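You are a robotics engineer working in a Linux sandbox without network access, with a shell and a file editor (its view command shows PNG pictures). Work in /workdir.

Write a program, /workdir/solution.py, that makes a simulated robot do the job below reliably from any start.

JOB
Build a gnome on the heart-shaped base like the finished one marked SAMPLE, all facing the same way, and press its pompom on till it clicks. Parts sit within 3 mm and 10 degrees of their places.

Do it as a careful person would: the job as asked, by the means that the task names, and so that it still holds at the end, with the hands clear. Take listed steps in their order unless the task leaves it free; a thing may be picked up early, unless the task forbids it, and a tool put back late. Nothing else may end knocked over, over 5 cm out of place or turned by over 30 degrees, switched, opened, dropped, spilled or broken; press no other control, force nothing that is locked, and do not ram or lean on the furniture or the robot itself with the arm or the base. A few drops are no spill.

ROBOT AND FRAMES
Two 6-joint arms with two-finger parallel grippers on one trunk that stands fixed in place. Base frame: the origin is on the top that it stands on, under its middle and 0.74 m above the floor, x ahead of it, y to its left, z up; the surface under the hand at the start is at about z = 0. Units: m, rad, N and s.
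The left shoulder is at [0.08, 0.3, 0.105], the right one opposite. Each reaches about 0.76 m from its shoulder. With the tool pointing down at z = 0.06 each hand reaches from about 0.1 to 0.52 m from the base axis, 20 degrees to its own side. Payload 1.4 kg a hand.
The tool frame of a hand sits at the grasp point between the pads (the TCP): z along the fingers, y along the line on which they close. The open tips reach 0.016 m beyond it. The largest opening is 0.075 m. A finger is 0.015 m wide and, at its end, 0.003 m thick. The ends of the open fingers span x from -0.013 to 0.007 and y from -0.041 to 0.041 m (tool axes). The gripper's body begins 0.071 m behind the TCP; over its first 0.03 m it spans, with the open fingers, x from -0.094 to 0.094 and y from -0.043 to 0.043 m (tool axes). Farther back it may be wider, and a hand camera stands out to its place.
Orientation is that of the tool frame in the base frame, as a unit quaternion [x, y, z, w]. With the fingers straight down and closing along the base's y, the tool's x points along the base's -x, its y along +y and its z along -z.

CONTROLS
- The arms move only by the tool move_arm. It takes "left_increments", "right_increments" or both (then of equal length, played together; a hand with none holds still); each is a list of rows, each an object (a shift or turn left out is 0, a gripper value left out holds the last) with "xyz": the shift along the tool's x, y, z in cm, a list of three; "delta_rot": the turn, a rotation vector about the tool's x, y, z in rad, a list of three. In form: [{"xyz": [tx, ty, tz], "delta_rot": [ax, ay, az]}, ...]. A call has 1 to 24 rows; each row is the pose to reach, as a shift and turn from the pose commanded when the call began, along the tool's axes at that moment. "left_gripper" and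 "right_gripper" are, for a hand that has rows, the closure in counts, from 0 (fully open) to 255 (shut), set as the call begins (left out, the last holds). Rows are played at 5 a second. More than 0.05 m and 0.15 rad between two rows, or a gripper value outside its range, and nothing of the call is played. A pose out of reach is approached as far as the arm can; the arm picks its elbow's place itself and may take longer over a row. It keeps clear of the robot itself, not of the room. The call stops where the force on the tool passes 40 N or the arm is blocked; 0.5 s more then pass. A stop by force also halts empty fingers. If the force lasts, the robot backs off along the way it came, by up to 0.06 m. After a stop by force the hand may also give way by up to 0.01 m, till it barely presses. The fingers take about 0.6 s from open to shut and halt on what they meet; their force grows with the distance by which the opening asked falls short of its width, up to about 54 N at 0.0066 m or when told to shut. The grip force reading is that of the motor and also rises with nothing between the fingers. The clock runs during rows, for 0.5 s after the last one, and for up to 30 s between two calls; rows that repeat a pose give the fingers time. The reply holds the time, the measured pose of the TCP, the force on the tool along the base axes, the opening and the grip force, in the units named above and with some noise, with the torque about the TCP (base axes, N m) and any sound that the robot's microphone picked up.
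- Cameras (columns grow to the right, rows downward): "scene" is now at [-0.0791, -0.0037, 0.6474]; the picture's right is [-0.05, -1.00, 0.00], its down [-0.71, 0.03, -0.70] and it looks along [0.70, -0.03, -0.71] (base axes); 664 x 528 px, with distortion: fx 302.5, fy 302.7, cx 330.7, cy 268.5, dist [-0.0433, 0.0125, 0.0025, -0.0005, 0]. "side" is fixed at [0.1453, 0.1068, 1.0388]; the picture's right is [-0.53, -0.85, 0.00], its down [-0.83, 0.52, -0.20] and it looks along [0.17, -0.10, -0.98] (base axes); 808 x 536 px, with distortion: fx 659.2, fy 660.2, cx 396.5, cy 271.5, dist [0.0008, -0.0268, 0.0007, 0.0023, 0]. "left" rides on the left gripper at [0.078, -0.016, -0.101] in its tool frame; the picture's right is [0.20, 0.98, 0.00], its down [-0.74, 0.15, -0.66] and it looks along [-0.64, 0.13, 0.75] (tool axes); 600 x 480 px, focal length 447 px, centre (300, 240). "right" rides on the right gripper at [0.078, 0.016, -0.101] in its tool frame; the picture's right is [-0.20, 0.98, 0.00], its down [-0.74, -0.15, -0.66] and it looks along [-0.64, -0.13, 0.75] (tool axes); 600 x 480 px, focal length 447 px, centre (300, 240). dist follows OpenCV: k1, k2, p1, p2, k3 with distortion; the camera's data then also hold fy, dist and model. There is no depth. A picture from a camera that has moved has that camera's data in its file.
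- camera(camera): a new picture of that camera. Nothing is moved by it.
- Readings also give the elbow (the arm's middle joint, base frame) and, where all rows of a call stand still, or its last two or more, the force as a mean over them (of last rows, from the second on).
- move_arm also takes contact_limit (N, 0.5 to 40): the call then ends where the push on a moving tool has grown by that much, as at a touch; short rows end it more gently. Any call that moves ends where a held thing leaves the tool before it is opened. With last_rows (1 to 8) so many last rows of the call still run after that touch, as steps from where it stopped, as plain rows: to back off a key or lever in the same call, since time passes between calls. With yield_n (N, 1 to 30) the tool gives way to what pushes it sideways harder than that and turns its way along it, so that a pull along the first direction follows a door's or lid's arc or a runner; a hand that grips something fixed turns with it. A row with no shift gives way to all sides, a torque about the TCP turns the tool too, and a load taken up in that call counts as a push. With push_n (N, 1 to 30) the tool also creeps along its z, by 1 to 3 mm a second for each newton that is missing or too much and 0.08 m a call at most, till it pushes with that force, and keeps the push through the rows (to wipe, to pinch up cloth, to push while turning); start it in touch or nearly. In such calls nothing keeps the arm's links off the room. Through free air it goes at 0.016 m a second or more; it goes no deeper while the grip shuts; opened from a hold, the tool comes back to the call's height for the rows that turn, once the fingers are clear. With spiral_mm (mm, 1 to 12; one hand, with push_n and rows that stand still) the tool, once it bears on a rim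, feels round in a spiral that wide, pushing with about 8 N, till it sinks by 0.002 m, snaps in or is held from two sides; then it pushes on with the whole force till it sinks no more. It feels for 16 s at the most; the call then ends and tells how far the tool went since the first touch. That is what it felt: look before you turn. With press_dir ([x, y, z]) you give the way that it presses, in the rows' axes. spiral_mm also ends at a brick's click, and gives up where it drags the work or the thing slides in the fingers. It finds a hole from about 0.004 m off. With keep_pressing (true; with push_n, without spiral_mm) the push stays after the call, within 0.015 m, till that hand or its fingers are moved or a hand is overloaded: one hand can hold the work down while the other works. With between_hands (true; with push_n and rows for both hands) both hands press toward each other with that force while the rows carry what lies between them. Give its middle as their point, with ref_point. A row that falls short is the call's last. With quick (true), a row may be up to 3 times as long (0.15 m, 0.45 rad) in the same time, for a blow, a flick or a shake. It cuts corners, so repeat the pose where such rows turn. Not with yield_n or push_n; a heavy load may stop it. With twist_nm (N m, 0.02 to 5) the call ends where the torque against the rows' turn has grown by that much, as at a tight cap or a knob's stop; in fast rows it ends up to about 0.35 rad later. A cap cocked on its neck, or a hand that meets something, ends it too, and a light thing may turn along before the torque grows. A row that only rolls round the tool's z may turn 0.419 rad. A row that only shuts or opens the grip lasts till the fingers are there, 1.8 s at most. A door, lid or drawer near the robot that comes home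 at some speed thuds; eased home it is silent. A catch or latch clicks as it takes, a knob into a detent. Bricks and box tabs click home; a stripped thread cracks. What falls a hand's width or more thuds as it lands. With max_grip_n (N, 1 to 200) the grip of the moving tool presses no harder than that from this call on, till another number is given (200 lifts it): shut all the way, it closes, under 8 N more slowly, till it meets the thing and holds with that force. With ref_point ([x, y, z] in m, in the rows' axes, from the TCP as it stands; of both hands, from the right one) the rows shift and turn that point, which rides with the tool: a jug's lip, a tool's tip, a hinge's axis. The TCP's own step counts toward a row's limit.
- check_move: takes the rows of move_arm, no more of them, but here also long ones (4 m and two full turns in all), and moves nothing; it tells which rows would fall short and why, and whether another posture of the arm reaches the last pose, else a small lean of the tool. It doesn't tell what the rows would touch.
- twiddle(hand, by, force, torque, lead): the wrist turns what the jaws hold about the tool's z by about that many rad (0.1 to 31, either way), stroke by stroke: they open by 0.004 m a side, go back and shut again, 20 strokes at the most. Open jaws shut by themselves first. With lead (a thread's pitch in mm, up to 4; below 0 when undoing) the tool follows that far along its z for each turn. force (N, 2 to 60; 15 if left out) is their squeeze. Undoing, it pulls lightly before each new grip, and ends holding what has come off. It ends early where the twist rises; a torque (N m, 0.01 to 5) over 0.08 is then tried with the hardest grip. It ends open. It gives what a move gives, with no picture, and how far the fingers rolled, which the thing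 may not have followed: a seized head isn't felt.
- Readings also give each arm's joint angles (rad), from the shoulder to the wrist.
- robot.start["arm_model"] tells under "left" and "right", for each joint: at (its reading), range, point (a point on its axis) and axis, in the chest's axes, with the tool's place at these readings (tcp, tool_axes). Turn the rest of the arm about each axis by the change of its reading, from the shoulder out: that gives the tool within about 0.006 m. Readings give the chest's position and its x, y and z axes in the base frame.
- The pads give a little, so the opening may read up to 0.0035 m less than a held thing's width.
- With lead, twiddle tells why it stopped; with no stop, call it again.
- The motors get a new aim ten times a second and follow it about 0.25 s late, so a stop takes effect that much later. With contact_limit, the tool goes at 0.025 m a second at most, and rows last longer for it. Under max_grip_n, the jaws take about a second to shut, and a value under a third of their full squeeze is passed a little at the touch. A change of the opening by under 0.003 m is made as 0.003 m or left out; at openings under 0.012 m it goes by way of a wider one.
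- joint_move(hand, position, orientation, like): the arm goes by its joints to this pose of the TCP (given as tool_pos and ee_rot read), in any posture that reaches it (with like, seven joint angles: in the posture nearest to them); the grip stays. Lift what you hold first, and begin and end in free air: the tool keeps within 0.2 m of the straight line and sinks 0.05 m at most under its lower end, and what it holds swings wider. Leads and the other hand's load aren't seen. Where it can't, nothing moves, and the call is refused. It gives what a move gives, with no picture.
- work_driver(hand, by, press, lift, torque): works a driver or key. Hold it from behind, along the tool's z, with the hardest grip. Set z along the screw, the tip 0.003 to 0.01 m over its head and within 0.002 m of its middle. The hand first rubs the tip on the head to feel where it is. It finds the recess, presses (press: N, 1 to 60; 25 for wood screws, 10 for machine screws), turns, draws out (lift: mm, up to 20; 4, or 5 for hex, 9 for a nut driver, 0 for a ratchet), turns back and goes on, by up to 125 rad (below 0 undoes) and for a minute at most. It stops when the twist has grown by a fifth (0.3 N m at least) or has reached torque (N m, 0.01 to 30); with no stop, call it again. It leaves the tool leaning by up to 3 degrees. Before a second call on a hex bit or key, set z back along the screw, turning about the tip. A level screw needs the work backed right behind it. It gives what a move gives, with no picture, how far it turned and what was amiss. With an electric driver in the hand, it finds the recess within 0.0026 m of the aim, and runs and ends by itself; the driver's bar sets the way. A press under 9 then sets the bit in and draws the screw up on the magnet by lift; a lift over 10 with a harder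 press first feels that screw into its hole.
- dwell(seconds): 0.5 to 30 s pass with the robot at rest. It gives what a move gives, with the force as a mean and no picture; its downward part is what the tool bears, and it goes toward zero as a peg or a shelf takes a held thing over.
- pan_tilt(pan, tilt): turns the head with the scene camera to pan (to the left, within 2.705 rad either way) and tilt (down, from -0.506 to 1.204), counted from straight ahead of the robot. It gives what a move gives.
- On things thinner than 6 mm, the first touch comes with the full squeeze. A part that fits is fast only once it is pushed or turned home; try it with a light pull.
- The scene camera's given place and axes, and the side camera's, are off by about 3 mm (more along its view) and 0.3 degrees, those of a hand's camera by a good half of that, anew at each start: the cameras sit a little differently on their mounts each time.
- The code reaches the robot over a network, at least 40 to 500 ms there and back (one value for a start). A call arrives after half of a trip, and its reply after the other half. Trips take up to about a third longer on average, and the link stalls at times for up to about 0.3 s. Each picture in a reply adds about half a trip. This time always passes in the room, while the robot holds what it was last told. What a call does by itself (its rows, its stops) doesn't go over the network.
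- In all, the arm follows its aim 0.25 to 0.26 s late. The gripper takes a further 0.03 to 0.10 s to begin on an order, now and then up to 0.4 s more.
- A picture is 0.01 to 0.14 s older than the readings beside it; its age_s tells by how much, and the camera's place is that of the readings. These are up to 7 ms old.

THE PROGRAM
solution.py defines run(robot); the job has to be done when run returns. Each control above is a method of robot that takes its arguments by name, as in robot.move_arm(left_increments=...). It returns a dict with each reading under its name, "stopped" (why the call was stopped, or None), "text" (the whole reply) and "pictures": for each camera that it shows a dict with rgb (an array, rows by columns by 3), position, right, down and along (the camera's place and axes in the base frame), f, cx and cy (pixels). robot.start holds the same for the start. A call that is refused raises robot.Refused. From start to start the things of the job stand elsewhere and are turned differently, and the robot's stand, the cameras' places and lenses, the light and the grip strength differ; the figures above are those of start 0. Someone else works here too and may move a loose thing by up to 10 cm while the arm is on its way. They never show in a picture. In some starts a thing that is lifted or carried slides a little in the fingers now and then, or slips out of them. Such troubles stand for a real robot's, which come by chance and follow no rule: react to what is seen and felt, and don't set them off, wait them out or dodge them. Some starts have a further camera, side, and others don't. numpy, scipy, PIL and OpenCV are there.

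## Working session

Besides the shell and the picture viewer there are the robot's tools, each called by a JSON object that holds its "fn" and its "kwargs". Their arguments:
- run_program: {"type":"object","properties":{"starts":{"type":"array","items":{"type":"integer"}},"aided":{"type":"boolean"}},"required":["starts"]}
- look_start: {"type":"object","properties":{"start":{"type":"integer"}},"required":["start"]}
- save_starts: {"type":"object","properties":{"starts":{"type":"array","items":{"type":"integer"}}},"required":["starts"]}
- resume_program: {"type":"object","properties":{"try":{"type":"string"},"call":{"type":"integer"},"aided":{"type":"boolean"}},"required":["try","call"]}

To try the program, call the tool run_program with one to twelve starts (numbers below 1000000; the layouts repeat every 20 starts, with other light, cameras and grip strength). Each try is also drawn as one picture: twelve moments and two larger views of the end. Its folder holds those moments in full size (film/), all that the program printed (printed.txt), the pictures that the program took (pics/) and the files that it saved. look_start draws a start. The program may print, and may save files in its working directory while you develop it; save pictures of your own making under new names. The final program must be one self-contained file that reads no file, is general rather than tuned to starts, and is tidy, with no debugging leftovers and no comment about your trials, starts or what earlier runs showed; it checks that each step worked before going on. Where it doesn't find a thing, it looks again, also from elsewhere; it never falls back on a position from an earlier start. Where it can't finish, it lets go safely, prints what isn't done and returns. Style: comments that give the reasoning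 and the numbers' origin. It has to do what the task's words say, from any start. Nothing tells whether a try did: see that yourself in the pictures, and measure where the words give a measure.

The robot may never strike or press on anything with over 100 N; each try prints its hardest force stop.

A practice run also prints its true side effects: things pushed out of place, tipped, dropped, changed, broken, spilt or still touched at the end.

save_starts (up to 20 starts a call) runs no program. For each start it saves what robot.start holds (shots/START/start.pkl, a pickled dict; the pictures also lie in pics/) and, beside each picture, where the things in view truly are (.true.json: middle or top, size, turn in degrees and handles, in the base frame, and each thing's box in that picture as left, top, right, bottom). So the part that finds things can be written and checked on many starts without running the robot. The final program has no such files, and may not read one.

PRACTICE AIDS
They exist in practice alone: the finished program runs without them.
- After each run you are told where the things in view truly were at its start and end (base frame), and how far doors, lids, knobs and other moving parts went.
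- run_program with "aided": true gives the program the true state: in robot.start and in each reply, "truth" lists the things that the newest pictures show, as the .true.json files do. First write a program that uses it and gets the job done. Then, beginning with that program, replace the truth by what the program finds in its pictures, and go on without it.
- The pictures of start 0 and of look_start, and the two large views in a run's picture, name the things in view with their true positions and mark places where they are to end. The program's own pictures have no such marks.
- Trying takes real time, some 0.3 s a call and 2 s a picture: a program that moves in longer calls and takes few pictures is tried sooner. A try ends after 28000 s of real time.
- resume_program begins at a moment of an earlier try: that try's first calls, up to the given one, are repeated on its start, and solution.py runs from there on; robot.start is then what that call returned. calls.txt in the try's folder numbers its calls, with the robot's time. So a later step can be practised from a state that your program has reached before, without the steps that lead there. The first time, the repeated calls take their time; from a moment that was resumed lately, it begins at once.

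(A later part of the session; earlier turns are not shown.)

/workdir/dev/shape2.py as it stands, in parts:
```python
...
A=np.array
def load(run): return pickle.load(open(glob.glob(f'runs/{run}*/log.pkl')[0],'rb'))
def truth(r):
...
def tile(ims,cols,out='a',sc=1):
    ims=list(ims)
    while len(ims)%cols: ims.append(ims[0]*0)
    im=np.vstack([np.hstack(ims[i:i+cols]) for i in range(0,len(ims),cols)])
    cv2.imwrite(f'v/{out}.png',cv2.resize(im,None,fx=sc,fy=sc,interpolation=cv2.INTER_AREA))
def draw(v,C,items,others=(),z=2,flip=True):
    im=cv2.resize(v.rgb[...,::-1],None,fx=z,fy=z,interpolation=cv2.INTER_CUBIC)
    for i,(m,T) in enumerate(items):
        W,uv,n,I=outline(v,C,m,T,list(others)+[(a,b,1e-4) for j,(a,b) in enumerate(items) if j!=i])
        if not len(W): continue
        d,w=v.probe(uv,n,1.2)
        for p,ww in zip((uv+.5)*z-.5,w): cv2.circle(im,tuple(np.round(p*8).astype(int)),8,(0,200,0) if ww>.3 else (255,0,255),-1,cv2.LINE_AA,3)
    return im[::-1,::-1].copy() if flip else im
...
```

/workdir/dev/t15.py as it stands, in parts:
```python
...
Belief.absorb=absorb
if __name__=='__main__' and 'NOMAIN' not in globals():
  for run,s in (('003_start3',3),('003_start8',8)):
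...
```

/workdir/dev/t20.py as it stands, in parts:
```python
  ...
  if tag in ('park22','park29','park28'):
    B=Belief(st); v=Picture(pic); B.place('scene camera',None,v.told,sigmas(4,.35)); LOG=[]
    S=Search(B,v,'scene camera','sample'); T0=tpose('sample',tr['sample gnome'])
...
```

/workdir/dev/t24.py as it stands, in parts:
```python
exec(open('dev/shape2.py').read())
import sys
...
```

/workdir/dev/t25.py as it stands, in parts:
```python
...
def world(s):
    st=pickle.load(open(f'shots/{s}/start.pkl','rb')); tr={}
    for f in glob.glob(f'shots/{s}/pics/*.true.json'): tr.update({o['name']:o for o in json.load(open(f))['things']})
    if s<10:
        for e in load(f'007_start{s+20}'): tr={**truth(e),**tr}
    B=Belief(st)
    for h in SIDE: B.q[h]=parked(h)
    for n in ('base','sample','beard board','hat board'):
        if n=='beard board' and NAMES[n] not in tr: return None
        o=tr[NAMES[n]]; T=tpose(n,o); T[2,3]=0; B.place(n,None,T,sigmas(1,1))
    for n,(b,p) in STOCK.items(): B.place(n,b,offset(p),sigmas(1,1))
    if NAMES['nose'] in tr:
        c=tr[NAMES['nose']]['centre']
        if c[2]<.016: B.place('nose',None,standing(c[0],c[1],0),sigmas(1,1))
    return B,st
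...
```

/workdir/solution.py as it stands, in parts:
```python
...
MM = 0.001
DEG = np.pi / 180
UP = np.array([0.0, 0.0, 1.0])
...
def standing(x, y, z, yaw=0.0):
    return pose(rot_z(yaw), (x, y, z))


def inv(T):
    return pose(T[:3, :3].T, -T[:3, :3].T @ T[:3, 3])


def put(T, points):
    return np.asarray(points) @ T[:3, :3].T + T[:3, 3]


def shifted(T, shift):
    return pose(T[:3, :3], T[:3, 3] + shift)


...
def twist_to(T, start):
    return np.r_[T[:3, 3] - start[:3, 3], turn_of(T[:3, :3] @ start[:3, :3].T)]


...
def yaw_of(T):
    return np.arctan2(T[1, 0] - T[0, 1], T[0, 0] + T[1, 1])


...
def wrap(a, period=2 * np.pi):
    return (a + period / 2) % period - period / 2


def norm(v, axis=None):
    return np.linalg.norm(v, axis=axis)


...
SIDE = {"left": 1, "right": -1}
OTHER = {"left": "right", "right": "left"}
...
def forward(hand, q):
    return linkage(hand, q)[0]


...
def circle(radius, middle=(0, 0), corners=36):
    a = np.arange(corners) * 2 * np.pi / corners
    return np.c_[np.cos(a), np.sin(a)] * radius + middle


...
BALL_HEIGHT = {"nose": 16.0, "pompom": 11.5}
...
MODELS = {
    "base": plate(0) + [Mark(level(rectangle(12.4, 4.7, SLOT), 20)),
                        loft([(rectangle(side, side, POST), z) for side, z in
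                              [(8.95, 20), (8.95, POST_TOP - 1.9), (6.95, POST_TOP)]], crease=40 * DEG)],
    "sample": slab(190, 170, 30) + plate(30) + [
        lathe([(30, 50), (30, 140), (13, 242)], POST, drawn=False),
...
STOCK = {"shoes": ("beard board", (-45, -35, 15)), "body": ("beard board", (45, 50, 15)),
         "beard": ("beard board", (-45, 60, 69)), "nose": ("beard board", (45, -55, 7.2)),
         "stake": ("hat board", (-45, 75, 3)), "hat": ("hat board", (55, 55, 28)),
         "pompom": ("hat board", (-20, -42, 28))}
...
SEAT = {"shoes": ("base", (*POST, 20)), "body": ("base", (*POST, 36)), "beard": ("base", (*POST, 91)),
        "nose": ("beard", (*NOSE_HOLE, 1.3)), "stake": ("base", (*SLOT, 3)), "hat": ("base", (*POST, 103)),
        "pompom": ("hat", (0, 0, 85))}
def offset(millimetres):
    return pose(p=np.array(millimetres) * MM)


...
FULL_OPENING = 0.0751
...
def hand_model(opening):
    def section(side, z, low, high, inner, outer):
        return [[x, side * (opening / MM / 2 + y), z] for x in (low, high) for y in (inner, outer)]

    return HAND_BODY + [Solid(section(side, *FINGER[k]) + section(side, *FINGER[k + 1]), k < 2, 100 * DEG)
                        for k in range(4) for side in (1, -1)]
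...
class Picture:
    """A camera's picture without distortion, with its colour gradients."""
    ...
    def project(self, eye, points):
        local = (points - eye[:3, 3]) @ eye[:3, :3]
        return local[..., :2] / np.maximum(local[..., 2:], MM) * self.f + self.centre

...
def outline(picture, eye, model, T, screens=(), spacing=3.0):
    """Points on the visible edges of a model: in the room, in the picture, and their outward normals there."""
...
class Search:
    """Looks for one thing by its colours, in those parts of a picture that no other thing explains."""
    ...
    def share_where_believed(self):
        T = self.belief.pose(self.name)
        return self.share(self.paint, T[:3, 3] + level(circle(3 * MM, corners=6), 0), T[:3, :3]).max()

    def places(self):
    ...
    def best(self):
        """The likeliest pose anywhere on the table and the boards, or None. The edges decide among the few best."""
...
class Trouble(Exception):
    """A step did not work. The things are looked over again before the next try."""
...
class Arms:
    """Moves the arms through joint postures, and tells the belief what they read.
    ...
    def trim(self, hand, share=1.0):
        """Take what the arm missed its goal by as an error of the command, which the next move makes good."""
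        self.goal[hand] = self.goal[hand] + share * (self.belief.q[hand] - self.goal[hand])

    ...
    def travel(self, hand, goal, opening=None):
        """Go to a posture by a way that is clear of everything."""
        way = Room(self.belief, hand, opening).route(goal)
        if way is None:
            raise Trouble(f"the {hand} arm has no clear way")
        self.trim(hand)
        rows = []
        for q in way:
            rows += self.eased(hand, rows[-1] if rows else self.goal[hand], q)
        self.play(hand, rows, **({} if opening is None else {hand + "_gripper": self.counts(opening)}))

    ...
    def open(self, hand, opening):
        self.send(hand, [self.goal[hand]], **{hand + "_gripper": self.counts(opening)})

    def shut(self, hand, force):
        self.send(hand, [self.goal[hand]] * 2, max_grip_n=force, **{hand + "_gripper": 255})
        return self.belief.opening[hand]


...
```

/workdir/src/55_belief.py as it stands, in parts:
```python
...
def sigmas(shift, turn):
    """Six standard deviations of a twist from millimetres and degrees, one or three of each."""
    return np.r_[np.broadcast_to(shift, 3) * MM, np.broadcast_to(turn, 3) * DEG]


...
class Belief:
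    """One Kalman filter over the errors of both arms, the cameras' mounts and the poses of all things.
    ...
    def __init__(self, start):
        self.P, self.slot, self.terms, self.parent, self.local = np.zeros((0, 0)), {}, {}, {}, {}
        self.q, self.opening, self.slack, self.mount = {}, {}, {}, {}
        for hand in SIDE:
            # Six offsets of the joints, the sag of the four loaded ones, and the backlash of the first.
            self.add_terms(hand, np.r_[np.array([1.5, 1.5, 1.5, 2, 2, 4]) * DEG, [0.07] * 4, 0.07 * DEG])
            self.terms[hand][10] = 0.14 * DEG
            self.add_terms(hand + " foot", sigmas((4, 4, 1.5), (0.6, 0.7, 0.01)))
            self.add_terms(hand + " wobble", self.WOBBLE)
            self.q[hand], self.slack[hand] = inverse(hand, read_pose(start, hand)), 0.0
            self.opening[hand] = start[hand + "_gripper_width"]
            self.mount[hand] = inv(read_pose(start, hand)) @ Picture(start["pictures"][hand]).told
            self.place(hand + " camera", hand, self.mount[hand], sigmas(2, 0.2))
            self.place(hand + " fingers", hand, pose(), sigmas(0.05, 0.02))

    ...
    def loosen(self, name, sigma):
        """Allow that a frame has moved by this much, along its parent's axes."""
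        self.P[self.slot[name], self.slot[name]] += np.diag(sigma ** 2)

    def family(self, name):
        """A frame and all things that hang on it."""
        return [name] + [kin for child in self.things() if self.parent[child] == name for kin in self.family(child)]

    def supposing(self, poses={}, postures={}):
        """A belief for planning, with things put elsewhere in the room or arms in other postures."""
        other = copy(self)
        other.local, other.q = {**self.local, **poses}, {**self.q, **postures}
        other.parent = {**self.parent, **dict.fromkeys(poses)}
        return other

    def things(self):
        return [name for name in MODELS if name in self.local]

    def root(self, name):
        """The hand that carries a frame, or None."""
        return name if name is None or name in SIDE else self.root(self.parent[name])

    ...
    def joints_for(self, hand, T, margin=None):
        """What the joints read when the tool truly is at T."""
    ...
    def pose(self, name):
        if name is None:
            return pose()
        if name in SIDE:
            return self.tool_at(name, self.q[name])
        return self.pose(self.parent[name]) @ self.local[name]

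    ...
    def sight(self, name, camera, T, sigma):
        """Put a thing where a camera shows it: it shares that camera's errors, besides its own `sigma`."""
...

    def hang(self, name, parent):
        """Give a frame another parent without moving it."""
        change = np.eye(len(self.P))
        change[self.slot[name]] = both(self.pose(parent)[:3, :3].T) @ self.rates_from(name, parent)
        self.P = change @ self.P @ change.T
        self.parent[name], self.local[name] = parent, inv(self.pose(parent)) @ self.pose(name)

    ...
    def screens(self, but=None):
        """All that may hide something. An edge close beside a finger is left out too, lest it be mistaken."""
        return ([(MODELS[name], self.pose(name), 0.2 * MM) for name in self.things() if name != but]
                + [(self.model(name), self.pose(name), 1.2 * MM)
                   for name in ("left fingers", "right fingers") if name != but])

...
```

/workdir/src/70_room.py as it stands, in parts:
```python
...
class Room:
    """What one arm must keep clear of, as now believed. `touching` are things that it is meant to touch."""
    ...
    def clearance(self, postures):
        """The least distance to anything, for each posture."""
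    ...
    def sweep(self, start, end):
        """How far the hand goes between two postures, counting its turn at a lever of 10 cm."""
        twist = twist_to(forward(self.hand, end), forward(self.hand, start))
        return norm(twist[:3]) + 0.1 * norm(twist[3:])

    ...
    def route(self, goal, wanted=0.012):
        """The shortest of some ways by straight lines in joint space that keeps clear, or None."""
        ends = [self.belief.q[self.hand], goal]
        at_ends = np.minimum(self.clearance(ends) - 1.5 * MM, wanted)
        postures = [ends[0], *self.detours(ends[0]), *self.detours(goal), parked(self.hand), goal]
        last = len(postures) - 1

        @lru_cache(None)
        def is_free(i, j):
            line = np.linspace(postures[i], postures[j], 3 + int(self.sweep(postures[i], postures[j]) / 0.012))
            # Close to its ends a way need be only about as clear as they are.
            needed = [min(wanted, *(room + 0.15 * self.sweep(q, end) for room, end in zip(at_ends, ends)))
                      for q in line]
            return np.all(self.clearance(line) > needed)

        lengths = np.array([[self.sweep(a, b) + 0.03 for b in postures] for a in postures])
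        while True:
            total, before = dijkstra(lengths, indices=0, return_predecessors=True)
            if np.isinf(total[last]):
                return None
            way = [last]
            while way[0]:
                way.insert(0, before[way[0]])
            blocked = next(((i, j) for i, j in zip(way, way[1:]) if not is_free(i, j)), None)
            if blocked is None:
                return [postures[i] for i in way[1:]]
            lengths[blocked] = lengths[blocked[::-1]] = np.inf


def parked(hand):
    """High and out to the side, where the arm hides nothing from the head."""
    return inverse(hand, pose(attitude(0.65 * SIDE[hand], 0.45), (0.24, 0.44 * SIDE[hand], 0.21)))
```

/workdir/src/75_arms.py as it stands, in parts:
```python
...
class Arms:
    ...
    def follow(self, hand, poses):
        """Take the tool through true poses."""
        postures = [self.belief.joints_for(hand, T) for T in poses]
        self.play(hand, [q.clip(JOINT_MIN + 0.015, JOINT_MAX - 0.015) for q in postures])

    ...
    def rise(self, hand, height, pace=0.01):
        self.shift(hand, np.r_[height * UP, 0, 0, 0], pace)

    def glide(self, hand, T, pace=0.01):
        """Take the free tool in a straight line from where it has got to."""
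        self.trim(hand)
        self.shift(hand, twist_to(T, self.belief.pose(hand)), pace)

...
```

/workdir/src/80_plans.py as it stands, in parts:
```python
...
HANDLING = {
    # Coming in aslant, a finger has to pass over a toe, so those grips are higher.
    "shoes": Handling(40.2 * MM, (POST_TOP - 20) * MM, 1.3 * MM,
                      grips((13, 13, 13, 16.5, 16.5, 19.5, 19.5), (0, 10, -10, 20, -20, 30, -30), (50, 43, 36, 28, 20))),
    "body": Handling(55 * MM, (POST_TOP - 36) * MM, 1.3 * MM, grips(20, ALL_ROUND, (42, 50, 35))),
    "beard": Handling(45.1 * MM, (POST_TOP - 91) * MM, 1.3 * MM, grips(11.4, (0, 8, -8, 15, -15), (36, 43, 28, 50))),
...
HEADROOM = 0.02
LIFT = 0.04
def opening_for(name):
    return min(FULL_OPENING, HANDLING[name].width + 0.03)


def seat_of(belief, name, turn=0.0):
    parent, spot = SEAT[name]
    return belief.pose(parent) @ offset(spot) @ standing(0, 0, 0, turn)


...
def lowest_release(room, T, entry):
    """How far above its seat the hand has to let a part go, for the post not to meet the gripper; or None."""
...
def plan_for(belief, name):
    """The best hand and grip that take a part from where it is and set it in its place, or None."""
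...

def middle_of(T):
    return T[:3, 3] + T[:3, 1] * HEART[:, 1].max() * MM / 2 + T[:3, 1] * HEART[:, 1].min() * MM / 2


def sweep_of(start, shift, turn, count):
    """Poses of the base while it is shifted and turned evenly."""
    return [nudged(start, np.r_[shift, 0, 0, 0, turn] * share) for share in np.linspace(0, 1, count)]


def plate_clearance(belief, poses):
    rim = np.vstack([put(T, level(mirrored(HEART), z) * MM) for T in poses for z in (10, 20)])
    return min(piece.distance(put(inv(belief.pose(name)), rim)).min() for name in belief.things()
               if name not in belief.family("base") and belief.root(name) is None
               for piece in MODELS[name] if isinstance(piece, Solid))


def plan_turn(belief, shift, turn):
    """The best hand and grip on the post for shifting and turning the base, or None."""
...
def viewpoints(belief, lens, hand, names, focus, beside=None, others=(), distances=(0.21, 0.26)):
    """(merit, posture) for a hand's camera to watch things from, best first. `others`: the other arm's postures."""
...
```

```bash
cd /workdir
python - <<'E'
s=open('src/70_room.py').read()
s=s.replace('''        at_ends = np.minimum(self.clearance(ends) - 1.5 * MM, wanted)
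''','''        at_ends = np.minimum(self.clearance(ends) - 1.5 * MM, wanted)
        if at_ends[1] < -MM:
            return None
''')
open('src/70_room.py','w').write(s)
E
cat > src/85_builder.py <<'E'
# ---------------------------------------------------------------- the job

# How far a thing may be off without notice: sliding in the fingers, standing free, or seated.
SLIDE = sigmas(3, 5)
NUDGE = sigmas((4, 4, 0.1), (0.05, 0.05, 4))
RATTLE = sigmas((0.4, 0.4, 4), (1, 1, 2))
GRIP_FORCE = 40
# Pan and tilt of the head. The first view holds the whole table; the others are for looking again.
HEAD_VIEWS = ((-0.08, 0.9), (-0.5, 0.95), (0.35, 0.95), (0, 1.15), (-0.1, 0.7))


class Builder:
    def __init__(self, robot):
        self.robot, self.belief = robot, Belief(robot.start)
        self.arms = Arms(robot, self.belief)
        self.lens = {hand: Picture(robot.start["pictures"][hand]) for hand in SIDE}
        self.head_view, self.seated = None, []

    # ------------------------------------------------------------ looking

    def picture(self, camera):
        return Picture(self.robot.camera(camera=camera)["pictures"][camera])

    def leeway(self, name):
        return SLIDE if self.belief.parent[name] in SIDE else RATTLE if name in self.seated else NUDGE

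    def look(self, hand, *wanted):
        """Learn from a hand's camera; True if it shows all wanted things where they are now believed."""
        belief, camera = self.belief, hand + " camera"
        picture = self.picture(hand)
        if not belief.family(hand)[1:]:
            belief.see(picture, camera, hand + " fingers")
        eye = belief.pose(camera)
        shown = {name: len(outline(picture, eye, MODELS[name], belief.pose(name), belief.screens(name), 6)[0])
                 for name in belief.things() if norm(belief.pose(name)[:3, 3] - eye[:3, 3]) < 0.45}
        # What shows most comes first: it corrects the camera, and so narrows the search for the rest.
        seen = [name for name in sorted(shown, key=lambda name: -shown[name] * (3 if name in wanted else 1))
                if (shown[name] > 15 or name in wanted) and belief.see(picture, camera, name, self.leeway(name))]
        return set(wanted) <= set(seen)

    def expect(self, hand, *names):
        if not self.look(hand, *names):
            raise Trouble(f"the {hand} camera doesn't show the {' and the '.join(names)}")

    def watch(self, hand, names, focus, beside=None, others=(), near=None):
        """Bring a hand's camera to a view of some things, if possible one close to the posture `near`."""
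        belief = self.belief
        near, room = belief.q[hand] if near is None else near, Room(belief, hand)
        views = viewpoints(belief, self.lens[hand], hand, names, focus, beside, others)
        for _, q in sorted(views, key=lambda view: 3 * room.sweep(view[1], near) - view[0])[:6]:
            if self.arms.travel(hand, q, FULL_OPENING):
                return
        raise Trouble(f"the {hand} camera can't be brought to the {names[0]}")

    def locate(self, picture, name):
        """Find a thing in the head's picture: where it was, or else anywhere."""
        belief = self.belief
        if name in STOCK and name not in belief.local and STOCK[name][0] in belief.local:
            belief.place(name, STOCK[name][0], offset(STOCK[name][1]), sigmas((1, 1, 0.2), (0.1, 0.1, 1)))
        search = Search(belief, picture, "scene camera", name)
        if name in belief.local:
            if name not in SEAT and belief.see(picture, "scene camera", name, NUDGE):
                return True
            if name in SEAT and search.share_where_believed() > 0.1:
                return True
        T = search.best()
        if T is None or (name in SEAT and search.places()[0][0] < 0.55):
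            return name in SEAT and name in belief.local
        belief.sight(name, "scene camera", T, sigmas((3, 3, 0.2), (0.05, 0.05, 4)))
        belief.see(picture, "scene camera", name)
        return True

    def survey(self):
        """Look the table over from the head, with the arms out of the way."""
        belief = self.belief
        for hand in SIDE:
            self.go(hand, parked(hand))
        missing = [name for name in ("beard board", "hat board", "base", "sample", *SEAT)
                   if name not in self.seated and not (name in belief.local and belief.root(name))]
        for view in HEAD_VIEWS:
            if view != self.head_view:
                self.robot.pan_tilt(pan=view[0], tilt=view[1])
            picture = self.picture("scene")
            if view != self.head_view:
                belief.place("scene camera", None, picture.told, sigmas(4, 0.35))
            self.head_view = view
            missing = [name for name in missing if not self.locate(picture, name)]
            if not missing:
                return
        raise Trouble(f"the {' and the '.join(missing)} can't be found")

    # ------------------------------------------------------------ handling

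    def go(self, hand, q, opening=None, then=()):
        """Travel to a posture. The other arm is parked if it is in the way of that or of the postures `then`."""
        belief, other = self.belief, OTHER[hand]
        crowded = any(Room(belief, other, other_q=later).clearance([belief.q[other]])[0] < 0.015 for later in (q, *then))
        if crowded or not self.arms.travel(hand, q, opening):
            self.arms.travel(other, parked(other))
            if not self.arms.travel(hand, q, opening):
                raise Trouble(f"the {hand} arm has no clear way")

    def settle(self, hand, frame, target, play, tries=5):
        """Nudge a hand till its tool, or the part that it holds, is within `play` of a pose."""
        belief = self.belief
        for attempt in range(tries + 1):
            miss = twist_to(target, belief.pose(frame))
            if norm(miss[:2]) < play and abs(miss[2]) < max(play, 0.8 * MM) and norm(miss[3:]) < 0.8 * DEG:
                return True
            if attempt < tries:
                self.arms.glide(hand, target @ inv(belief.pose(frame)) @ belief.pose(hand), 0.005)
        return False

    def take(self, name, plan):
        """Close a hand on a thing, looking again at each step down."""
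        belief, arms, hand = self.belief, self.arms, plan.hand

        def tool(height):
            return shifted(belief.pose(name) @ plan.grip, height * UP)

        above = belief.joints_for(hand, tool(LIFT))
        if Room(belief, OTHER[hand], other_q=above).clearance([belief.q[OTHER[hand]]])[0] < 0.06:
            self.go(OTHER[hand], parked(OTHER[hand]))
        self.watch(hand, [name], put(belief.pose(name), MODELS[name][0].middle), near=above)
        self.expect(hand, name)
        self.go(hand, belief.joints_for(hand, tool(LIFT)), plan.opening, [belief.joints_for(hand, tool(0))])
        for height in (HEADROOM, 0.005):
            self.expect(hand, name)
            arms.glide(hand, tool(height))
        self.expect(hand, name)
        self.settle(hand, hand, tool(0), 0.5 * MM if name in BALL_HEIGHT else 1.2 * MM)
        width = arms.shut(hand, GRIP_FORCE)
        if not -0.004 < width - HANDLING[name].width < 0.002:
            raise Trouble(f"the {hand} hand closed on {width / MM:.0f} mm, not on the {name}")
        belief.hang(name, hand)
        belief.loosen(name, sigmas((0.4, 0.8, 0.4), 1))

    def release(self, name, hand, parent):
        belief = self.belief
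        belief.hang(name, parent)
        self.arms.open(hand, opening_for(name))
        self.arms.rise(hand, 0.03)

    def turn_base(self):
        """Turn the base by its post till it faces as the sample does."""
        belief, arms = self.belief, self.arms
        for _ in range(5):
            turn = wrap(yaw_of(belief.pose("sample")) - yaw_of(belief.pose("base")))
            if abs(turn) < 3 * DEG:
                return
            plan, shift = self.plan_base(turn)
            self.take("base", plan)
            hand, start = plan.hand, belief.pose("base")
            grip = inv(belief.local["base"])
            count = 3 + int(abs(plan.turn) / 0.08)
            arms.rise(hand, 0.01, 0.004)
            arms.follow(hand, [shifted(T, 0.01 * UP) @ grip for T in sweep_of(start, shift, plan.turn, count)[1:]])
            self.look(hand, "base")
            T = belief.pose("base")
            arms.glide(hand, standing(T[0, 3], T[1, 3], -MM, yaw_of(start) + plan.turn) @ inv(belief.local["base"]), 0.003)
            self.release("base", hand, None)
            belief.stand("base", 0, sigmas((1.5, 1.5, 0.2), (0.05, 0.05, 1)))
            self.expect(hand, "base")

    def plan_base(self, turn):
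        """A grip and a shift for the whole turn, or else for as much of it as can be made."""
        belief = self.belief
        start = belief.pose("base")
        for share in (1, 0.6, 0.35):
            for shift in np.vstack([[0, 0], circle(0.012, corners=8), circle(0.025, corners=8)]):
                if plate_clearance(belief, sweep_of(start, shift, share * turn, 12)[3:]) > 0.012:
                    plan = plan_turn(belief, shift, share * turn)
                    if plan:
                        return plan, shift
                    break
        raise Trouble("there is no room to turn the base")

    def pick(self, name):
        plan = plan_for(self.belief, name)
        if plan is None:
            raise Trouble(f"no grip reaches the {name} and its place")
        self.take(name, plan)
        self.arms.rise(plan.hand, LIFT)
        self.expect(plan.hand, name)
        return plan

    def insert(self, name, plan):
        """Set a held part in its place, while the other hand's camera watches from the side."""
        belief, arms = self.belief, self.arms
        hand, watcher, parent = plan.hand, OTHER[plan.hand], SEAT[name][0]
        _, entry, play, _ = HANDLING[name]

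        def place(height):
            return shifted(seat_of(belief, name, plan.turn), height * UP)

        def tool(height):
            return place(height) @ inv(belief.local[name])

        def miss(height):
            return twist_to(belief.pose(name), place(height))

        def look():
            self.look(hand, name)
            self.expect(watcher, name, parent)

        low = belief.joints_for(hand, tool(0))
        self.go(hand, belief.joints_for(hand, tool(entry + HEADROOM)), then=[low])
        hovering = belief.supposing(postures={hand: belief.joints_for(hand, tool(entry))})
        self.watch(watcher, [name, parent], place(entry)[:3, 3], hovering.pose(hand + " camera")[:3, 3], [low])
        look()
        arms.glide(hand, tool(entry + 0.007), 0.006)
        look()
        for attempt in range(10):
            self.settle(hand, name, place(entry + 0.002), 0.5 * play)
            look()
            if norm(miss(entry)[:2]) > 0.7 * play and attempt % 3 < 2:
                continue
            arms.trim(hand)
            depth = miss(entry)[2] + 0.005
            arms.rise(hand, -depth, 0.003)
            belief.loosen("base", sigmas((0.3, 0.3, 0), (0, 0, 0.3)))
            look()
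            if miss(entry)[2] < -0.002:
                break
            arms.rise(hand, depth)
        else:
            raise Trouble(f"the {name} doesn't go in")
        drop = lowest_release(Room(belief, hand, touching=[name], loaded=False), tool(0), entry) or 0
        while miss(drop)[2] > 0.002:
            before = miss(drop)[2]
            arms.glide(hand, tool(drop + max(0, before - 0.025)), 0.006)
            if before - miss(drop)[2] < min(0.5 * before, 0.008):
                break
        belief.loosen("base", sigmas((1, 1, 0), (0, 0, 1)))
        look()
        if name == "pompom":
            self.press(hand)
        self.release(name, hand, parent)
        belief.place(name, parent, inv(belief.pose(parent)) @ place(0), sigmas((0.3, 0.3, 0.2), (0.3, 0.3, 2)))
        belief.loosen("base", sigmas((1, 1, 0), (0, 0, 1)))
        self.seated.append(name)
        self.expect(watcher, name, parent)

    def press(self, hand):
        for _ in range(8):
            self.arms.rise(hand, -0.004, 0.002)
            print(self.arms.reply["text"])

    def build(self):
        arms, belief = self.arms, self.belief
        for hand in SIDE:
            arms.rise(hand, 0.06, 0.02)
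        self.survey()
        for hand, names in (("left", ["beard board", "body", "shoes"]), ("right", ["hat board", "hat", "pompom"]),
                            ("right", ["sample"])):
            self.watch(hand, names, belief.pose(names[0])[:3, 3] + 0.03 * UP)
            self.expect(hand, names[0])
        self.turn_base()
        for name in SEAT:
            self.insert(name, self.pick(name))
        for hand in SIDE:
            self.go(hand, parked(hand))


E
python - <<'E'
s=open('/workdir/src/55_belief.py').read()
s=s.replace('''    def hang(self, name, parent):''','''    def stand(self, name, height, sigma):
        """Let a thing in the room come to stand upright on something level, give or take `sigma`."""
        T, own = self.pose(name), self.slot[name]
        self.local[name] = standing(T[0, 3], T[1, 3], height, yaw_of(T))
        known = slice(own.start + 2, own.start + 5)
        self.P[known, :] = self.P[:, known] = 0
        self.loosen(name, sigma)

    def hang(self, name, parent):''')
open('/workdir/src/55_belief.py','w').write(s)
s=open('/workdir/src/80_plans.py').read()
old=s[s.index("def middle_of"):s.index("def sweep_of")]
open('/workdir/src/80_plans.py','w').write(s.replace(old,''))
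E
cat > dev/hook.py <<'E'
# ---- development harness
import pickle, traceback, time, base64, zlib
np.set_printoptions(precision=1,suppress=True,linewidth=200,floatmode='fixed')
NAMES={'base':'gnome base','shoes':'gnome shoe block','body':'gnome body','beard':'gnome beard','nose':'gnome nose','hat':'gnome hat','stake':'heart stake','pompom':'pink pompom','sample':'sample gnome','beard board':'beard board','hat board':'hat board'}
class Spy:
    def __init__(s,robot): s.r=robot; s.start=robot.start; s.Refused=robot.Refused; s.n=CALL0; s.last=None; s.pic=None; s.t=0
    def __getattr__(s,k):
        def f(**a):
            s.n+=1; r=getattr(s.r,k)(**a); s.last=r; s.t=r.get('clock',s.t)
            if k=='camera': s.pic=(s.n,{x:y for x,y in r['pictures'][a['camera']].items() if x!='rgb'},r.get('truth'))
            if r.get('stopped') or r.get('sound') or r.get('sounds') or 'sound' in r['text']: say('!!',r.get('stopped'),[l for l in r['text'].split('\n') if 'sound' in l or 'stop' in l])
            return r
        return f
LOOKS=[]; LINES=[]; SEEN=[]; CALL0=0; STATE=None; CKPT={}; DEPTH=[0]
def say(*a): LINES.append('%3d %4.0f '%(SPY.n,SPY.t)+' '.join(str(x) for x in a))
_absorb=Belief.absorb; _see=Belief.see
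def absorb(s,name,cam,m): s._m=m; _absorb(s,name,cam,m)
def see(s,pic,cam,name,moved_by=None):
    s._m=None; r=_see(s,pic,cam,name,moved_by); m=s._m; del s._m
    if r is not None: SEEN.append(f"{name.replace(' fingers','F').replace(' board','B')}:"+(f'{m.quality:.2f}/{m.count}/{m.surprise:.0f}' if r else 'X'))
    return r
Belief.absorb=absorb; Belief.see=see
def snap(b): return dict(belief=copy(b.belief).__dict__,goal=b.arms.goal,lead=b.arms.lead,rest={k:v for k,v in b.__dict__.items() if k not in('robot','belief','arms','lens')})
def held_miss(b):
    B=b.belief; o=''
    for n in SEAT:
        if n in B.local and B.parent[n] in SIDE and SEAT[n][0] in B.local:
            S=seat_of(B,n); e=twist_to(B.pose(n),S)
            if norm(e[:2])<.02: o+=f' [{n} xy {(S[:3,:3].T@e[:3])[:2]*1000} z {e[2]*1000:.1f} (entry{(e[2]-HANDLING[n].entry)*1000:+.1f}) rot {S[:3,:3].T@e[3:]/DEG}]'
    return o
def wrapm(cls,name,before=None,after=None):
    f=getattr(cls,name)
    def g(s,*a,**k):
        if before: before(s,*a,**k)
        r=f(s,*a,**k)
        if after: after(s,r,*a,**k)
        return r
    setattr(cls,name,g)
def logged(b,cam):
    B=b.belief; LOOKS.append(dict(n=SPY.pic[0],data=SPY.pic[1],truth=SPY.pic[2],cam=cam,eye=B.pose(cam+' camera'),poses={n:B.pose(n) for n in B.things()+['left fingers','right fingers']},opening=dict(B.opening),q=dict(B.q)))
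def a_look(b,r,hand,*w): logged(b,hand); say('look',hand[0],'' if r else 'MISSING',*SEEN,held_miss(b)); SEEN.clear()
def a_survey(b,r,*a): logged(b,'scene'); say('survey',*SEEN,{n:(np.round(b.belief.pose(n)[:3,3]*1000).astype(int).tolist(),round(yaw_of(b.belief.pose(n))/DEG)) for n in b.belief.things()}); SEEN.clear()
def a_send(A,r,hand,postures,**o):
    B=A.belief; e=twist_to(forward(hand,B.q[hand]),forward(hand,postures[-1]))
    say('  move',hand[0],len(postures),'at',np.round(B.pose(hand)[:3,3]*1000).astype(int),'err',e[:3]*1000,'F',A.reply[hand+'_wrist_force'],'w %.1f'%(B.opening[hand]*1000),held_miss(BUILDER))
def b_take(b,name,plan):
    R=plan.grip[:3,:3]; say('== take',name,plan.hand,'cost %.1f az %.0f pitch %.0f turn %.0f'%(plan.cost,wrap(np.arctan2(R[1,2],R[0,2])-np.pi/2)/DEG,np.arccos(-R[2,2])/DEG,plan.turn/DEG))
def ckpt(tag):
    def f(b,name=None,*a): CKPT[SPY.n]=zlib.compress(pickle.dumps((tag,name,a,snap(b)))); say('== CKPT',tag,name)
    return f
wrapm(Builder,'look',after=a_look); wrapm(Builder,'survey',after=a_survey); wrapm(Arms,'send',after=a_send); wrapm(Builder,'take',before=b_take)
wrapm(Builder,'pick',before=ckpt('pick')); wrapm(Builder,'insert',before=ckpt('insert')); wrapm(Builder,'turn_base',before=ckpt('turn'))
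_ti=Trouble.__init__
def ti(s,*a): _ti(s,*a); say('TROUBLE',*a,*SEEN); SEEN.clear()
Trouble.__init__=ti
def restore(blob):
    tag,name,a,S=pickle.loads(zlib.decompress(base64.b64decode(blob))); b=Builder.__new__(Builder); b.robot=SPY
    b.belief=Belief.__new__(Belief); b.belief.__dict__.update(S['belief']); b.arms=Arms.__new__(Arms); b.arms.__dict__.update(robot=SPY,belief=b.belief,reply=SPY.start,goal=S['goal'],lead=S['lead'])
    b.__dict__.update(S['rest']); v=Picture(dict(rgb=np.zeros((480,600,3),np.uint8),f=447,cx=300,cy=240,right=[1,0,0],down=[0,1,0],along=[0,0,1],position=[0,0,0])); b.lens=dict(left=v,right=v)
    return b,tag,name,a
def script(b,tag,name,a): b.build()
def run(robot):
    global SPY,BUILDER
    SPY=Spy(robot)
    try:
        if STATE: BUILDER,*rest=restore(STATE)
        else: BUILDER,rest=Builder(SPY),(None,None,None)
        script(BUILDER,*rest)
    except Exception: say(traceback.format_exc()[-900:])
    finally:
        open('log.txt','w').write('\n'.join(LINES)+'\n'); pickle.dump(dict(looks=LOOKS,ckpt=CKPT),open('dbg.pkl','wb'))
        print('\n'.join(l for l in LINES if 'TROUBLE' in l or 'Traceback' in l or '!!' in l)[-1200:])
E
cat > dev/mk.py <<'E'
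# mk.py [run call] [extra.py]: build solution.py with the harness
import sys,glob,pickle,base64
a=sys.argv[1:]; s=''.join(open(f).read() for f in sorted(glob.glob('src/[0-8]*.py')))+open('dev/hook.py').read()
if a and a[0][0].isdigit():
    D=pickle.load(open(glob.glob(f'runs/{a[0]}*/dbg.pkl')[0],'rb')); s+=f'STATE={base64.b64encode(D["ckpt"][int(a[1])])!r}; CALL0={a[1]}\n'; a=a[2:]
for f in a: s+=open(f).read()
open('solution.py','w').write(s); compile(s,'s','exec')
E
cat > dev/ov.py <<'E'
# ov.py run cols scale n[:x:y:half] ... : overlays of the belief on the pictures
exec(open('dev/shape2.py').read())
import sys
def looks(run):
    d=glob.glob(f'runs/{run}*')[0]; D=pickle.load(open(d+'/dbg.pkl','rb')); out={}
    for e in D['looks']:
        f=glob.glob(f"{d}/pics/{e['n']:03d}_*.png")
        if f: e['file']=f[0]; out[e['n']]=e
    return out
def pic(e): return Picture({**e['data'],'rgb':cv2.imread(e['file'])[...,::-1]})
def mods(e): return {n:(MODELS[n] if n in MODELS else hand_model(round(e['opening'][n.split()[0]],4)),T) for n,T in e['poses'].items()}
if __name__=='__main__' and 'NOOV' not in globals():
    L=looks(sys.argv[1]); ims=[]; sc=float(sys.argv[3])
    for a in sys.argv[4:]:
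        raw=a.endswith('r'); a=a.rstrip('r').split(':'); e=L[int(a[0])]; v=pic(e); z=2 if len(a)==1 else 4
        im=draw(v,e['eye'],[] if raw else list(mods(e).values()),z=z,flip=e['cam']!='scene')
        if len(a)>1:
            c=v.project(e['eye'],put(e['poses'][a[1]],A([0,0,float(a[2])*MM]))); c=(v.size-1-c if e['cam']!='scene' else c)*z; h=int(a[3])*z
            im=cv2.getRectSubPix(im,(int(2.5*h),2*h),(float(c[0]),float(c[1])))
        im=cv2.resize(im,(int(600*sc),int(480*sc)),interpolation=cv2.INTER_AREA); cv2.putText(im,a[0]+e['cam'][0],(3,14),0,.5,(0,255,255),1); ims.append(im)
    tile(ims,int(sys.argv[2]))
E
python dev/mk.py
```

```text
(no output)
```

{"fn": "run_program", "kwargs": {"starts": [0], "aided": true}}

```text
start 0: the program ran to its end; ended at 90 s after 46 calls; force stops 0; side effects: gnome shoes is still touched; picture: runs/012_start0/film.png
truly, at the start (base frame, m): gnome base middle [0.349, -0.103, 0.064], turned 28.0 degrees; gnome shoe block middle [0.297, 0.305, 0.023], turned -90.0 degrees; gnome body middle [0.395, 0.215, 0.043], turned -90.0 degrees; gnome beard middle [0.395, 0.305, 0.052], turned -90.0 degrees; gnome nose middle [0.325, 0.122, 0.013], turned 130.0 degrees; gnome hat middle [0.391, -0.445, 0.075], turned -91.0 degrees; heart stake middle [0.412, -0.345, 0.054], turned -91.0 degrees; pink pompom middle [0.292, -0.369, 0.04], turned -91.0 degrees; beard board middle [0.345, 0.26, 0.041], turned -90.0 degrees; hat board middle [0.337, -0.39, 0.014], turned -91.0 degrees; sample gnome middle [0.599, -0.162, 0.121], turned -103.0 degrees
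truly, at the end (base frame, m): gnome base middle [0.345, -0.106, 0.064], turned -103.0 degrees; gnome shoe block middle [0.296, 0.303, 0.064], turned -91.0 degrees; gnome body middle [0.395, 0.215, 0.043], turned -90.0 degrees; gnome beard middle [0.395, 0.305, 0.052], turned -90.0 degrees; gnome nose middle [0.325, 0.122, 0.013], turned 130.0 degrees; gnome hat middle [0.391, -0.445, 0.075], turned -91.0 degrees; heart stake middle [0.412, -0.345, 0.054], turned -91.0 degrees; pink pompom middle [0.292, -0.369, 0.04], turned -91.0 degrees; beard board middle [0.345, 0.26, 0.041], turned -90.0 degrees; hat board middle [0.337, -0.39, 0.014], turned -91.0 degrees
 46   90 Traceback (most recent call last):
  File "solution.py", line 1650, in run
    script(BUILDER,*rest)
    ~~~~~~^^^^^^^^^^^^^^^
  File "solution.py", line 1643, in script
    def script(b,tag,name,a): b.build()
                              ~~~~~~~^^
  File "solution.py", line 1578, in build
    self.insert(name, self.pick(name))
    ~~~~~~~~~~~^^^^^^^^^^^^^^^^^^^^^^^
  File "solution.py", line 1616, in g
    if before: before(s,*a,**k)
               ~~~~~~^^^^^^^^^^
  File "solution.py", line 1631, in f
    def f(b,name=None,*a): CKPT[SPY.n]=zlib.compress(pickle.dumps((tag,name,a,snap(b)))); say('== CKPT',tag,name)
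                                                     ~~~~~~~~~~~~^^^^^^^^^^^^^^^^^^^^^^
_pickle.PicklingError: Can't pickle <class '<run_path>.Plan'>: import of module '<run_path>' failed
```

```bash
cd /workdir; cut -c1-230 runs/012*/log.txt | tail -120
```

```text
  1    2   move l 5 at [426 295 169] err [-1.3  0.0 -0.5] F [-7.1, -0.7, -4.6] w 75.1 
  2    3   move r 5 at [ 439 -296  173] err [-2.4 -0.5 -1.2] F [-4.3, 0.1, -3.1] w 75.1 
  3    6   move l 13 at [240 442 210] err [-0.6  2.6  0.1] F [1.3, 0.1, 1.8] w 75.1 
  4   10   move r 13 at [ 243 -440  209] err [ 2.3 -0.6 -0.8] F [1.3, -0.4, 2.3] w 75.1 
  6   11 survey beardB:0.61/140/2 hatB:0.77/119/0 base:0.85/157/1 sample:0.61/123/0 nose:X {'base': ([351, -104, 0], 28), 'sample': ([595, -160, 0], -103), 'beard board': ([339, 260, 0], -90), 'hat board': ([338, -388, 0], -91), '
  7   20   move l 22 at [283 291  79] err [ 1.9 -4.8  1.6] F [2.4, 1.4, 0.7] w 75.1 
  8   20 look l  leftF:0.96/86/0 beardB:0.90/186/6 shoes:0.76/291/3 body:0.68/197/6 beard:0.67/38/2 nose:0.87/92/5 
  9   24   move r 7 at [ 293 -354  101] err [-0.2  1.3  2.4] F [1.0, -0.3, 2.2] w 75.1 
 10   24 look r  rightF:0.97/84/6 hatB:0.76/156/0 stake:0.68/153/3 hat:0.76/117/2 pompom:0.76/143/12 
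 11   28   move r 17 at [ 518 -108  120] err [-0.1 -0.5 -4.3] F [-8.6, -5.5, -3.0] w 75.1 
 12   28 look r  rightF:0.96/84/0 sample:0.72/211/2 
 12   28 == CKPT turn None
 12   28 == take base right cost 1.2 az 0 pitch 36 turn -131
 13   34   move l 22 at [233 444 211] err [ 0.1  1.8 -3.7] F [-0.1, -1.2, -2.3] w 75.1 
 14   40   move r 24 at [ 393 -162   94] err [ 1.3 -0.4 -1.1] F [-1.2, 0.9, -1.4] w 75.1 
 15   44   move r 14 at [ 359 -157   89] err [ 3.4 -1.3 -0.1] F [2.5, 0.9, 0.2] w 75.1 
 16   44 look r  rightF:0.96/84/0 base:0.89/308/12 
 17   46   move r 10 at [333 -98 164] err [-3.0  1.4 -1.8] F [-3.2, -1.9, -1.5] w 39.1 
 18   46 look r  rightF:0.81/75/1 base:0.72/96/2 
 19   48   move r 3 at [336 -98 148] err [ 0.7 -0.2  2.5] F [0.9, 0.7, 1.0] w 39.1 
 20   48 look r  rightF:0.86/76/0 base:0.74/141/3 nose:0.78/62/4 
 21   49   move r 3 at [336 -99 129] err [ 0.5 -0.3 -0.8] F [4.2, 1.0, 2.2] w 39.1 
 22   49 look r  rightF:0.86/77/0 base:0.77/226/3 
 23   51   move r 2 at [336 -99 125] err [ 0.2  0.2 -0.6] F [0.8, 0.2, 0.6] w 39.1 
 24   53   move r 2 at [ 335 -100  125] err [ 0.1 -1.0 -0.7] F [-1.0, 2.0, -0.2] w 8.8 
 25   54   move r 4 at [ 332 -102  135] err [-2.6 -2.7 -0.5] F [-2.3, -1.0, -4.6] w 8.8 
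 26   60   move r 24 at [361 -91 128] err [-4.0 -0.9 -7.1] F [-2.1, -3.4, -4.4] w 8.8 
 27   62   move r 7 at [368 -96 128] err [-4.2  0.3 -7.0] F [-1.4, -3.0, -3.5] w 8.8 
 28   62 look r  base:0.77/213/0 sample:0.67/114/1 hatB:0.89/31/1 
 29   63   move r 3 at [365 -95 126] err [ 1.7 -0.0  2.4] F [3.4, 4.3, 0.6] w 8.8 
 30   65   move r 1 at [365 -95 125] err [ 1.3 -0.1  1.7] F [1.1, 0.4, 0.9] w 38.9 
 31   66   move r 5 at [367 -96 160] err [ 3.1 -1.1  6.9] F [-1.3, -2.4, -2.9] w 38.9 
 32   66 look r  rightF:0.82/76/0 base:0.65/106/0 sample:0.70/129/2 hatB:0.90/29/0 
 32   66 == CKPT pick shoes
 32   66 == take shoes left cost 0.9 az 0 pitch 50 turn 0
 33   72   move r 20 at [ 241 -441  211] err [-0.9  1.1  0.3] F [1.6, -0.1, 1.5] w 38.9 
 34   77   move l 19 at [259 334  95] err [ 1.0 -0.4  3.6] F [0.1, 0.8, 0.8] w 75.1 
 35   77 look l  leftF:0.96/86/0 shoes:0.81/229/5 beardB:0.90/130/2 beard:0.79/178/1 body:0.80/141/1 nose:0.88/89/1 
 36   80   move l 12 at [308 306  74] err [-0.8 -0.0  0.2] F [0.0, 1.8, 0.8] w 70.0 
 37   80 look l  leftF:0.96/87/1 shoes:0.62/199/5 beardB:0.89/152/7 body:0.61/209/8 beard:0.67/118/0 
 38   82   move l 3 at [308 304  51] err [-0.8 -0.6 -2.2] F [-0.2, 2.1, 2.5] w 70.0 
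 39   82 look l  leftF:0.96/87/0 shoes:0.60/215/2 beardB:0.88/146/4 body:0.54/141/3 beard:0.64/113/0 
 40   83   move l 3 at [309 305  37] err [ 0.2  0.9 -1.4] F [-0.3, -2.3, 1.9] w 70.0 
 41   83 look l  leftF:0.95/86/0 shoes:0.47/261/1 beardB:0.88/199/4 body:0.46/124/7 beard:0.65/86/1 
 42   85   move l 2 at [309 307  34] err [0.4 0.4 0.5] F [0.8, 0.9, 1.7] w 70.0 
 43   86   move l 2 at [308 304  34] err [ 0.0 -0.8  0.6] F [1.8, 0.8, 0.9] w 70.0 
 44   88   move l 2 at [309 304  34] err [ 0.3 -1.1  0.5] F [-0.1, 0.6, 0.9] w 40.7 
 45   90   move l 6 at [307 304  75] err [-1.3 -1.2  1.3] F [0.8, -0.2, -2.8] w 40.7 
 46   90 look l  shoes:0.57/246/2 body:0.71/182/1 beardB:0.86/121/0 beard:0.71/89/0 
 46   90 Traceback (most recent call last):
  File "solution.py", line 1650, in run
    script(BUILDER,*rest)
    ~~~~~~^^^^^^^^^^^^^^^
  File "solution.py", line 1643, in script
    def script(b,tag,name,a): b.build()
                              ~~~~~~~^^
  File "solution.py", line 1578, in build
    self.insert(name, self.pick(name))
    ~~~~~~~~~~~^^^^^^^^^^^^^^^^^^^^^^^
  File "solution.py", line 1616, in g
    if before: before(s,*a,**k)
               ~~~~~~^^^^^^^^^^
  File "solution.py", line 1631, in f
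    def f(b,name=None,*a): CKPT[SPY.n]=zlib.compress(pickle.dumps((tag,name,a,snap(b)))); say('== CKPT',tag,name)
                                                     ~~~~~~~~~~~~^^^^^^^^^^^^^^^^^^^^^^
_pickle.PicklingError: Can't pickle <class '<run_path>.Plan'>: import of module '<run_path>' failed
```

```bash
cd /workdir; sed -i 's/pickle.dumps((tag,name,a,snap(b)))/pickle.dumps((tag,name,[tuple(x) for x in a],snap(b)))/; s/return b,tag,name,a$/return b,tag,name,[Plan(*x) for x in a]/' dev/hook.py; python dev/ov.py 012 3 0.9 22 32 35 37 41 46
```

```text
Traceback (most recent call last):
  File "/workdir/dev/ov.py", line 15, in <module>
    raw=a.endswith('r'); a=a.rstrip('r').split(':'); e=L[int(a[0])]; v=pic(e); z=2 if len(a)==1 else 4
                                                       ~^^^^^^^^^^^
KeyError: 22
```

View /workdir/v/a.png

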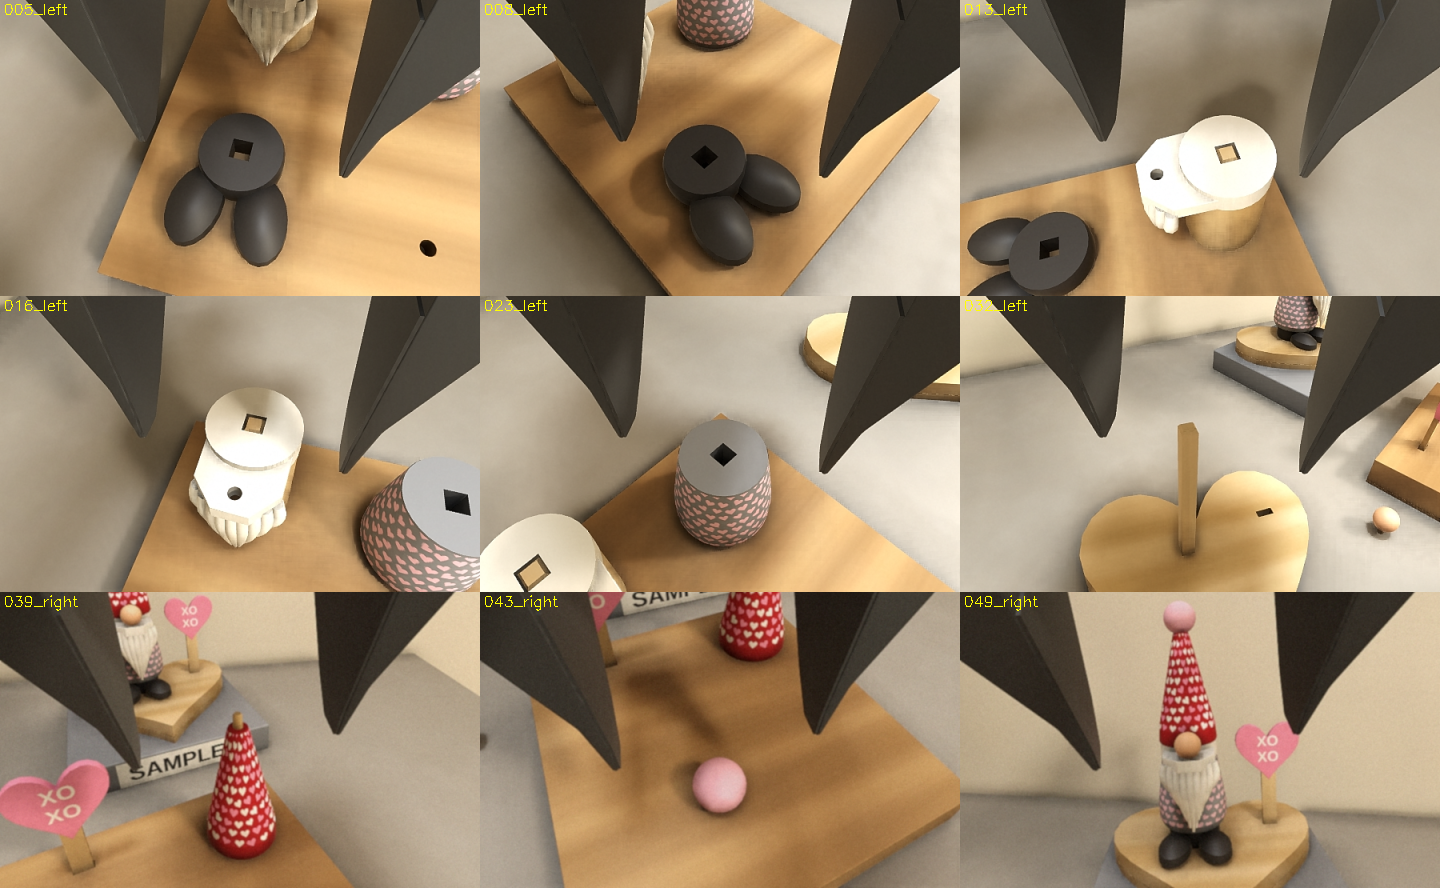

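```bash
cd /workdir; ls runs/012*/pics | grep png | tr '\n' ' '; tail -5 runs/012*/calls.txt; grep -n -i camera runs/012*/calls.txt | head -3;  cat runs/012*/pics/*left.json | tail -c 700
```

```text
000_left.png 000_right.png 000_scene.png 000_side.png 007_scene.png 010_left.png 012_right.png 015_right.png 021_right.png 024_right.png 026_right.png 028_right.png 036_right.png 041_right.png 046_left.png 048_left.png 050_left.png 053_left.png 059_left.png 42 84.7 s move_arm
43 85.7 s move_arm
44 88.0 s move_arm
45 89.8 s move_arm
46 89.9 s camera
6:6 11.0 s camera
8:8 20.0 s camera
10:10 23.7 s camera
34, 0.1793, 0.9836], "along": [0.9907, 0.1281, -0.047], "f": 447.1, "cx": 300.0, "cy": 240.0, "age_s": 0.044}{"position": [0.1803, 0.2857, 0.0579], "right": [-0.1466, 0.9761, -0.1602], "down": [0.0434, 0.1681, 0.9849], "along": [0.9882, 0.1375, -0.067], "f": 447.1, "cx": 300.0, "cy": 240.0, "age_s": 0.016}{"position": [0.1808, 0.2876, 0.042], "right": [-0.1421, 0.9763, -0.1635], "down": [0.0306, 0.1694, 0.9851], "along": [0.9893, 0.135, -0.054], "f": 447.1, "cx": 300.0, "cy": 240.0, "age_s": 0.018}{"position": [0.1794, 0.2873, 0.077], "right": [-0.1249, 0.9773, -0.1717], "down": [0.0119, 0.1745, 0.9846], "along": [0.9921, 0.121, -0.0333], "f": 447.1, "cx": 300.0, "cy": 240.0, "age_s": 0.019}
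```

```bash
cd /workdir; python - <<'E'
s=open('dev/ov.py').read()
old=s[s.index("    for e in D['looks']:"):s.index("    return out")]
new='''    files=[f for f in sorted(glob.glob(d+'/pics/*.png'),key=lambda f:int(f.split('/')[-1].split('_')[0])) if '/000_' not in f]
    ns=D.get('pics',[e['n'] for e in D['looks']]); by=dict(zip(ns[::-1],files[::-1]))
    for e in D['looks']: e['file']=by[e['n']]; out[e['n']]=e
'''
open('dev/ov.py','w').write(s.replace(old,new))
s=open('dev/hook.py').read()
s=s.replace("if k=='camera': s.pic=","if k=='camera': PICS.append(s.n); s.pic=").replace("LOOKS=[];","LOOKS=[]; PICS=[];").replace("dict(looks=LOOKS,","dict(pics=PICS,looks=LOOKS,")
open('dev/hook.py','w').write(s)
E
python dev/ov.py 012 3 0.9 22 32 35 37 41 46
```

```text
(no output)
```

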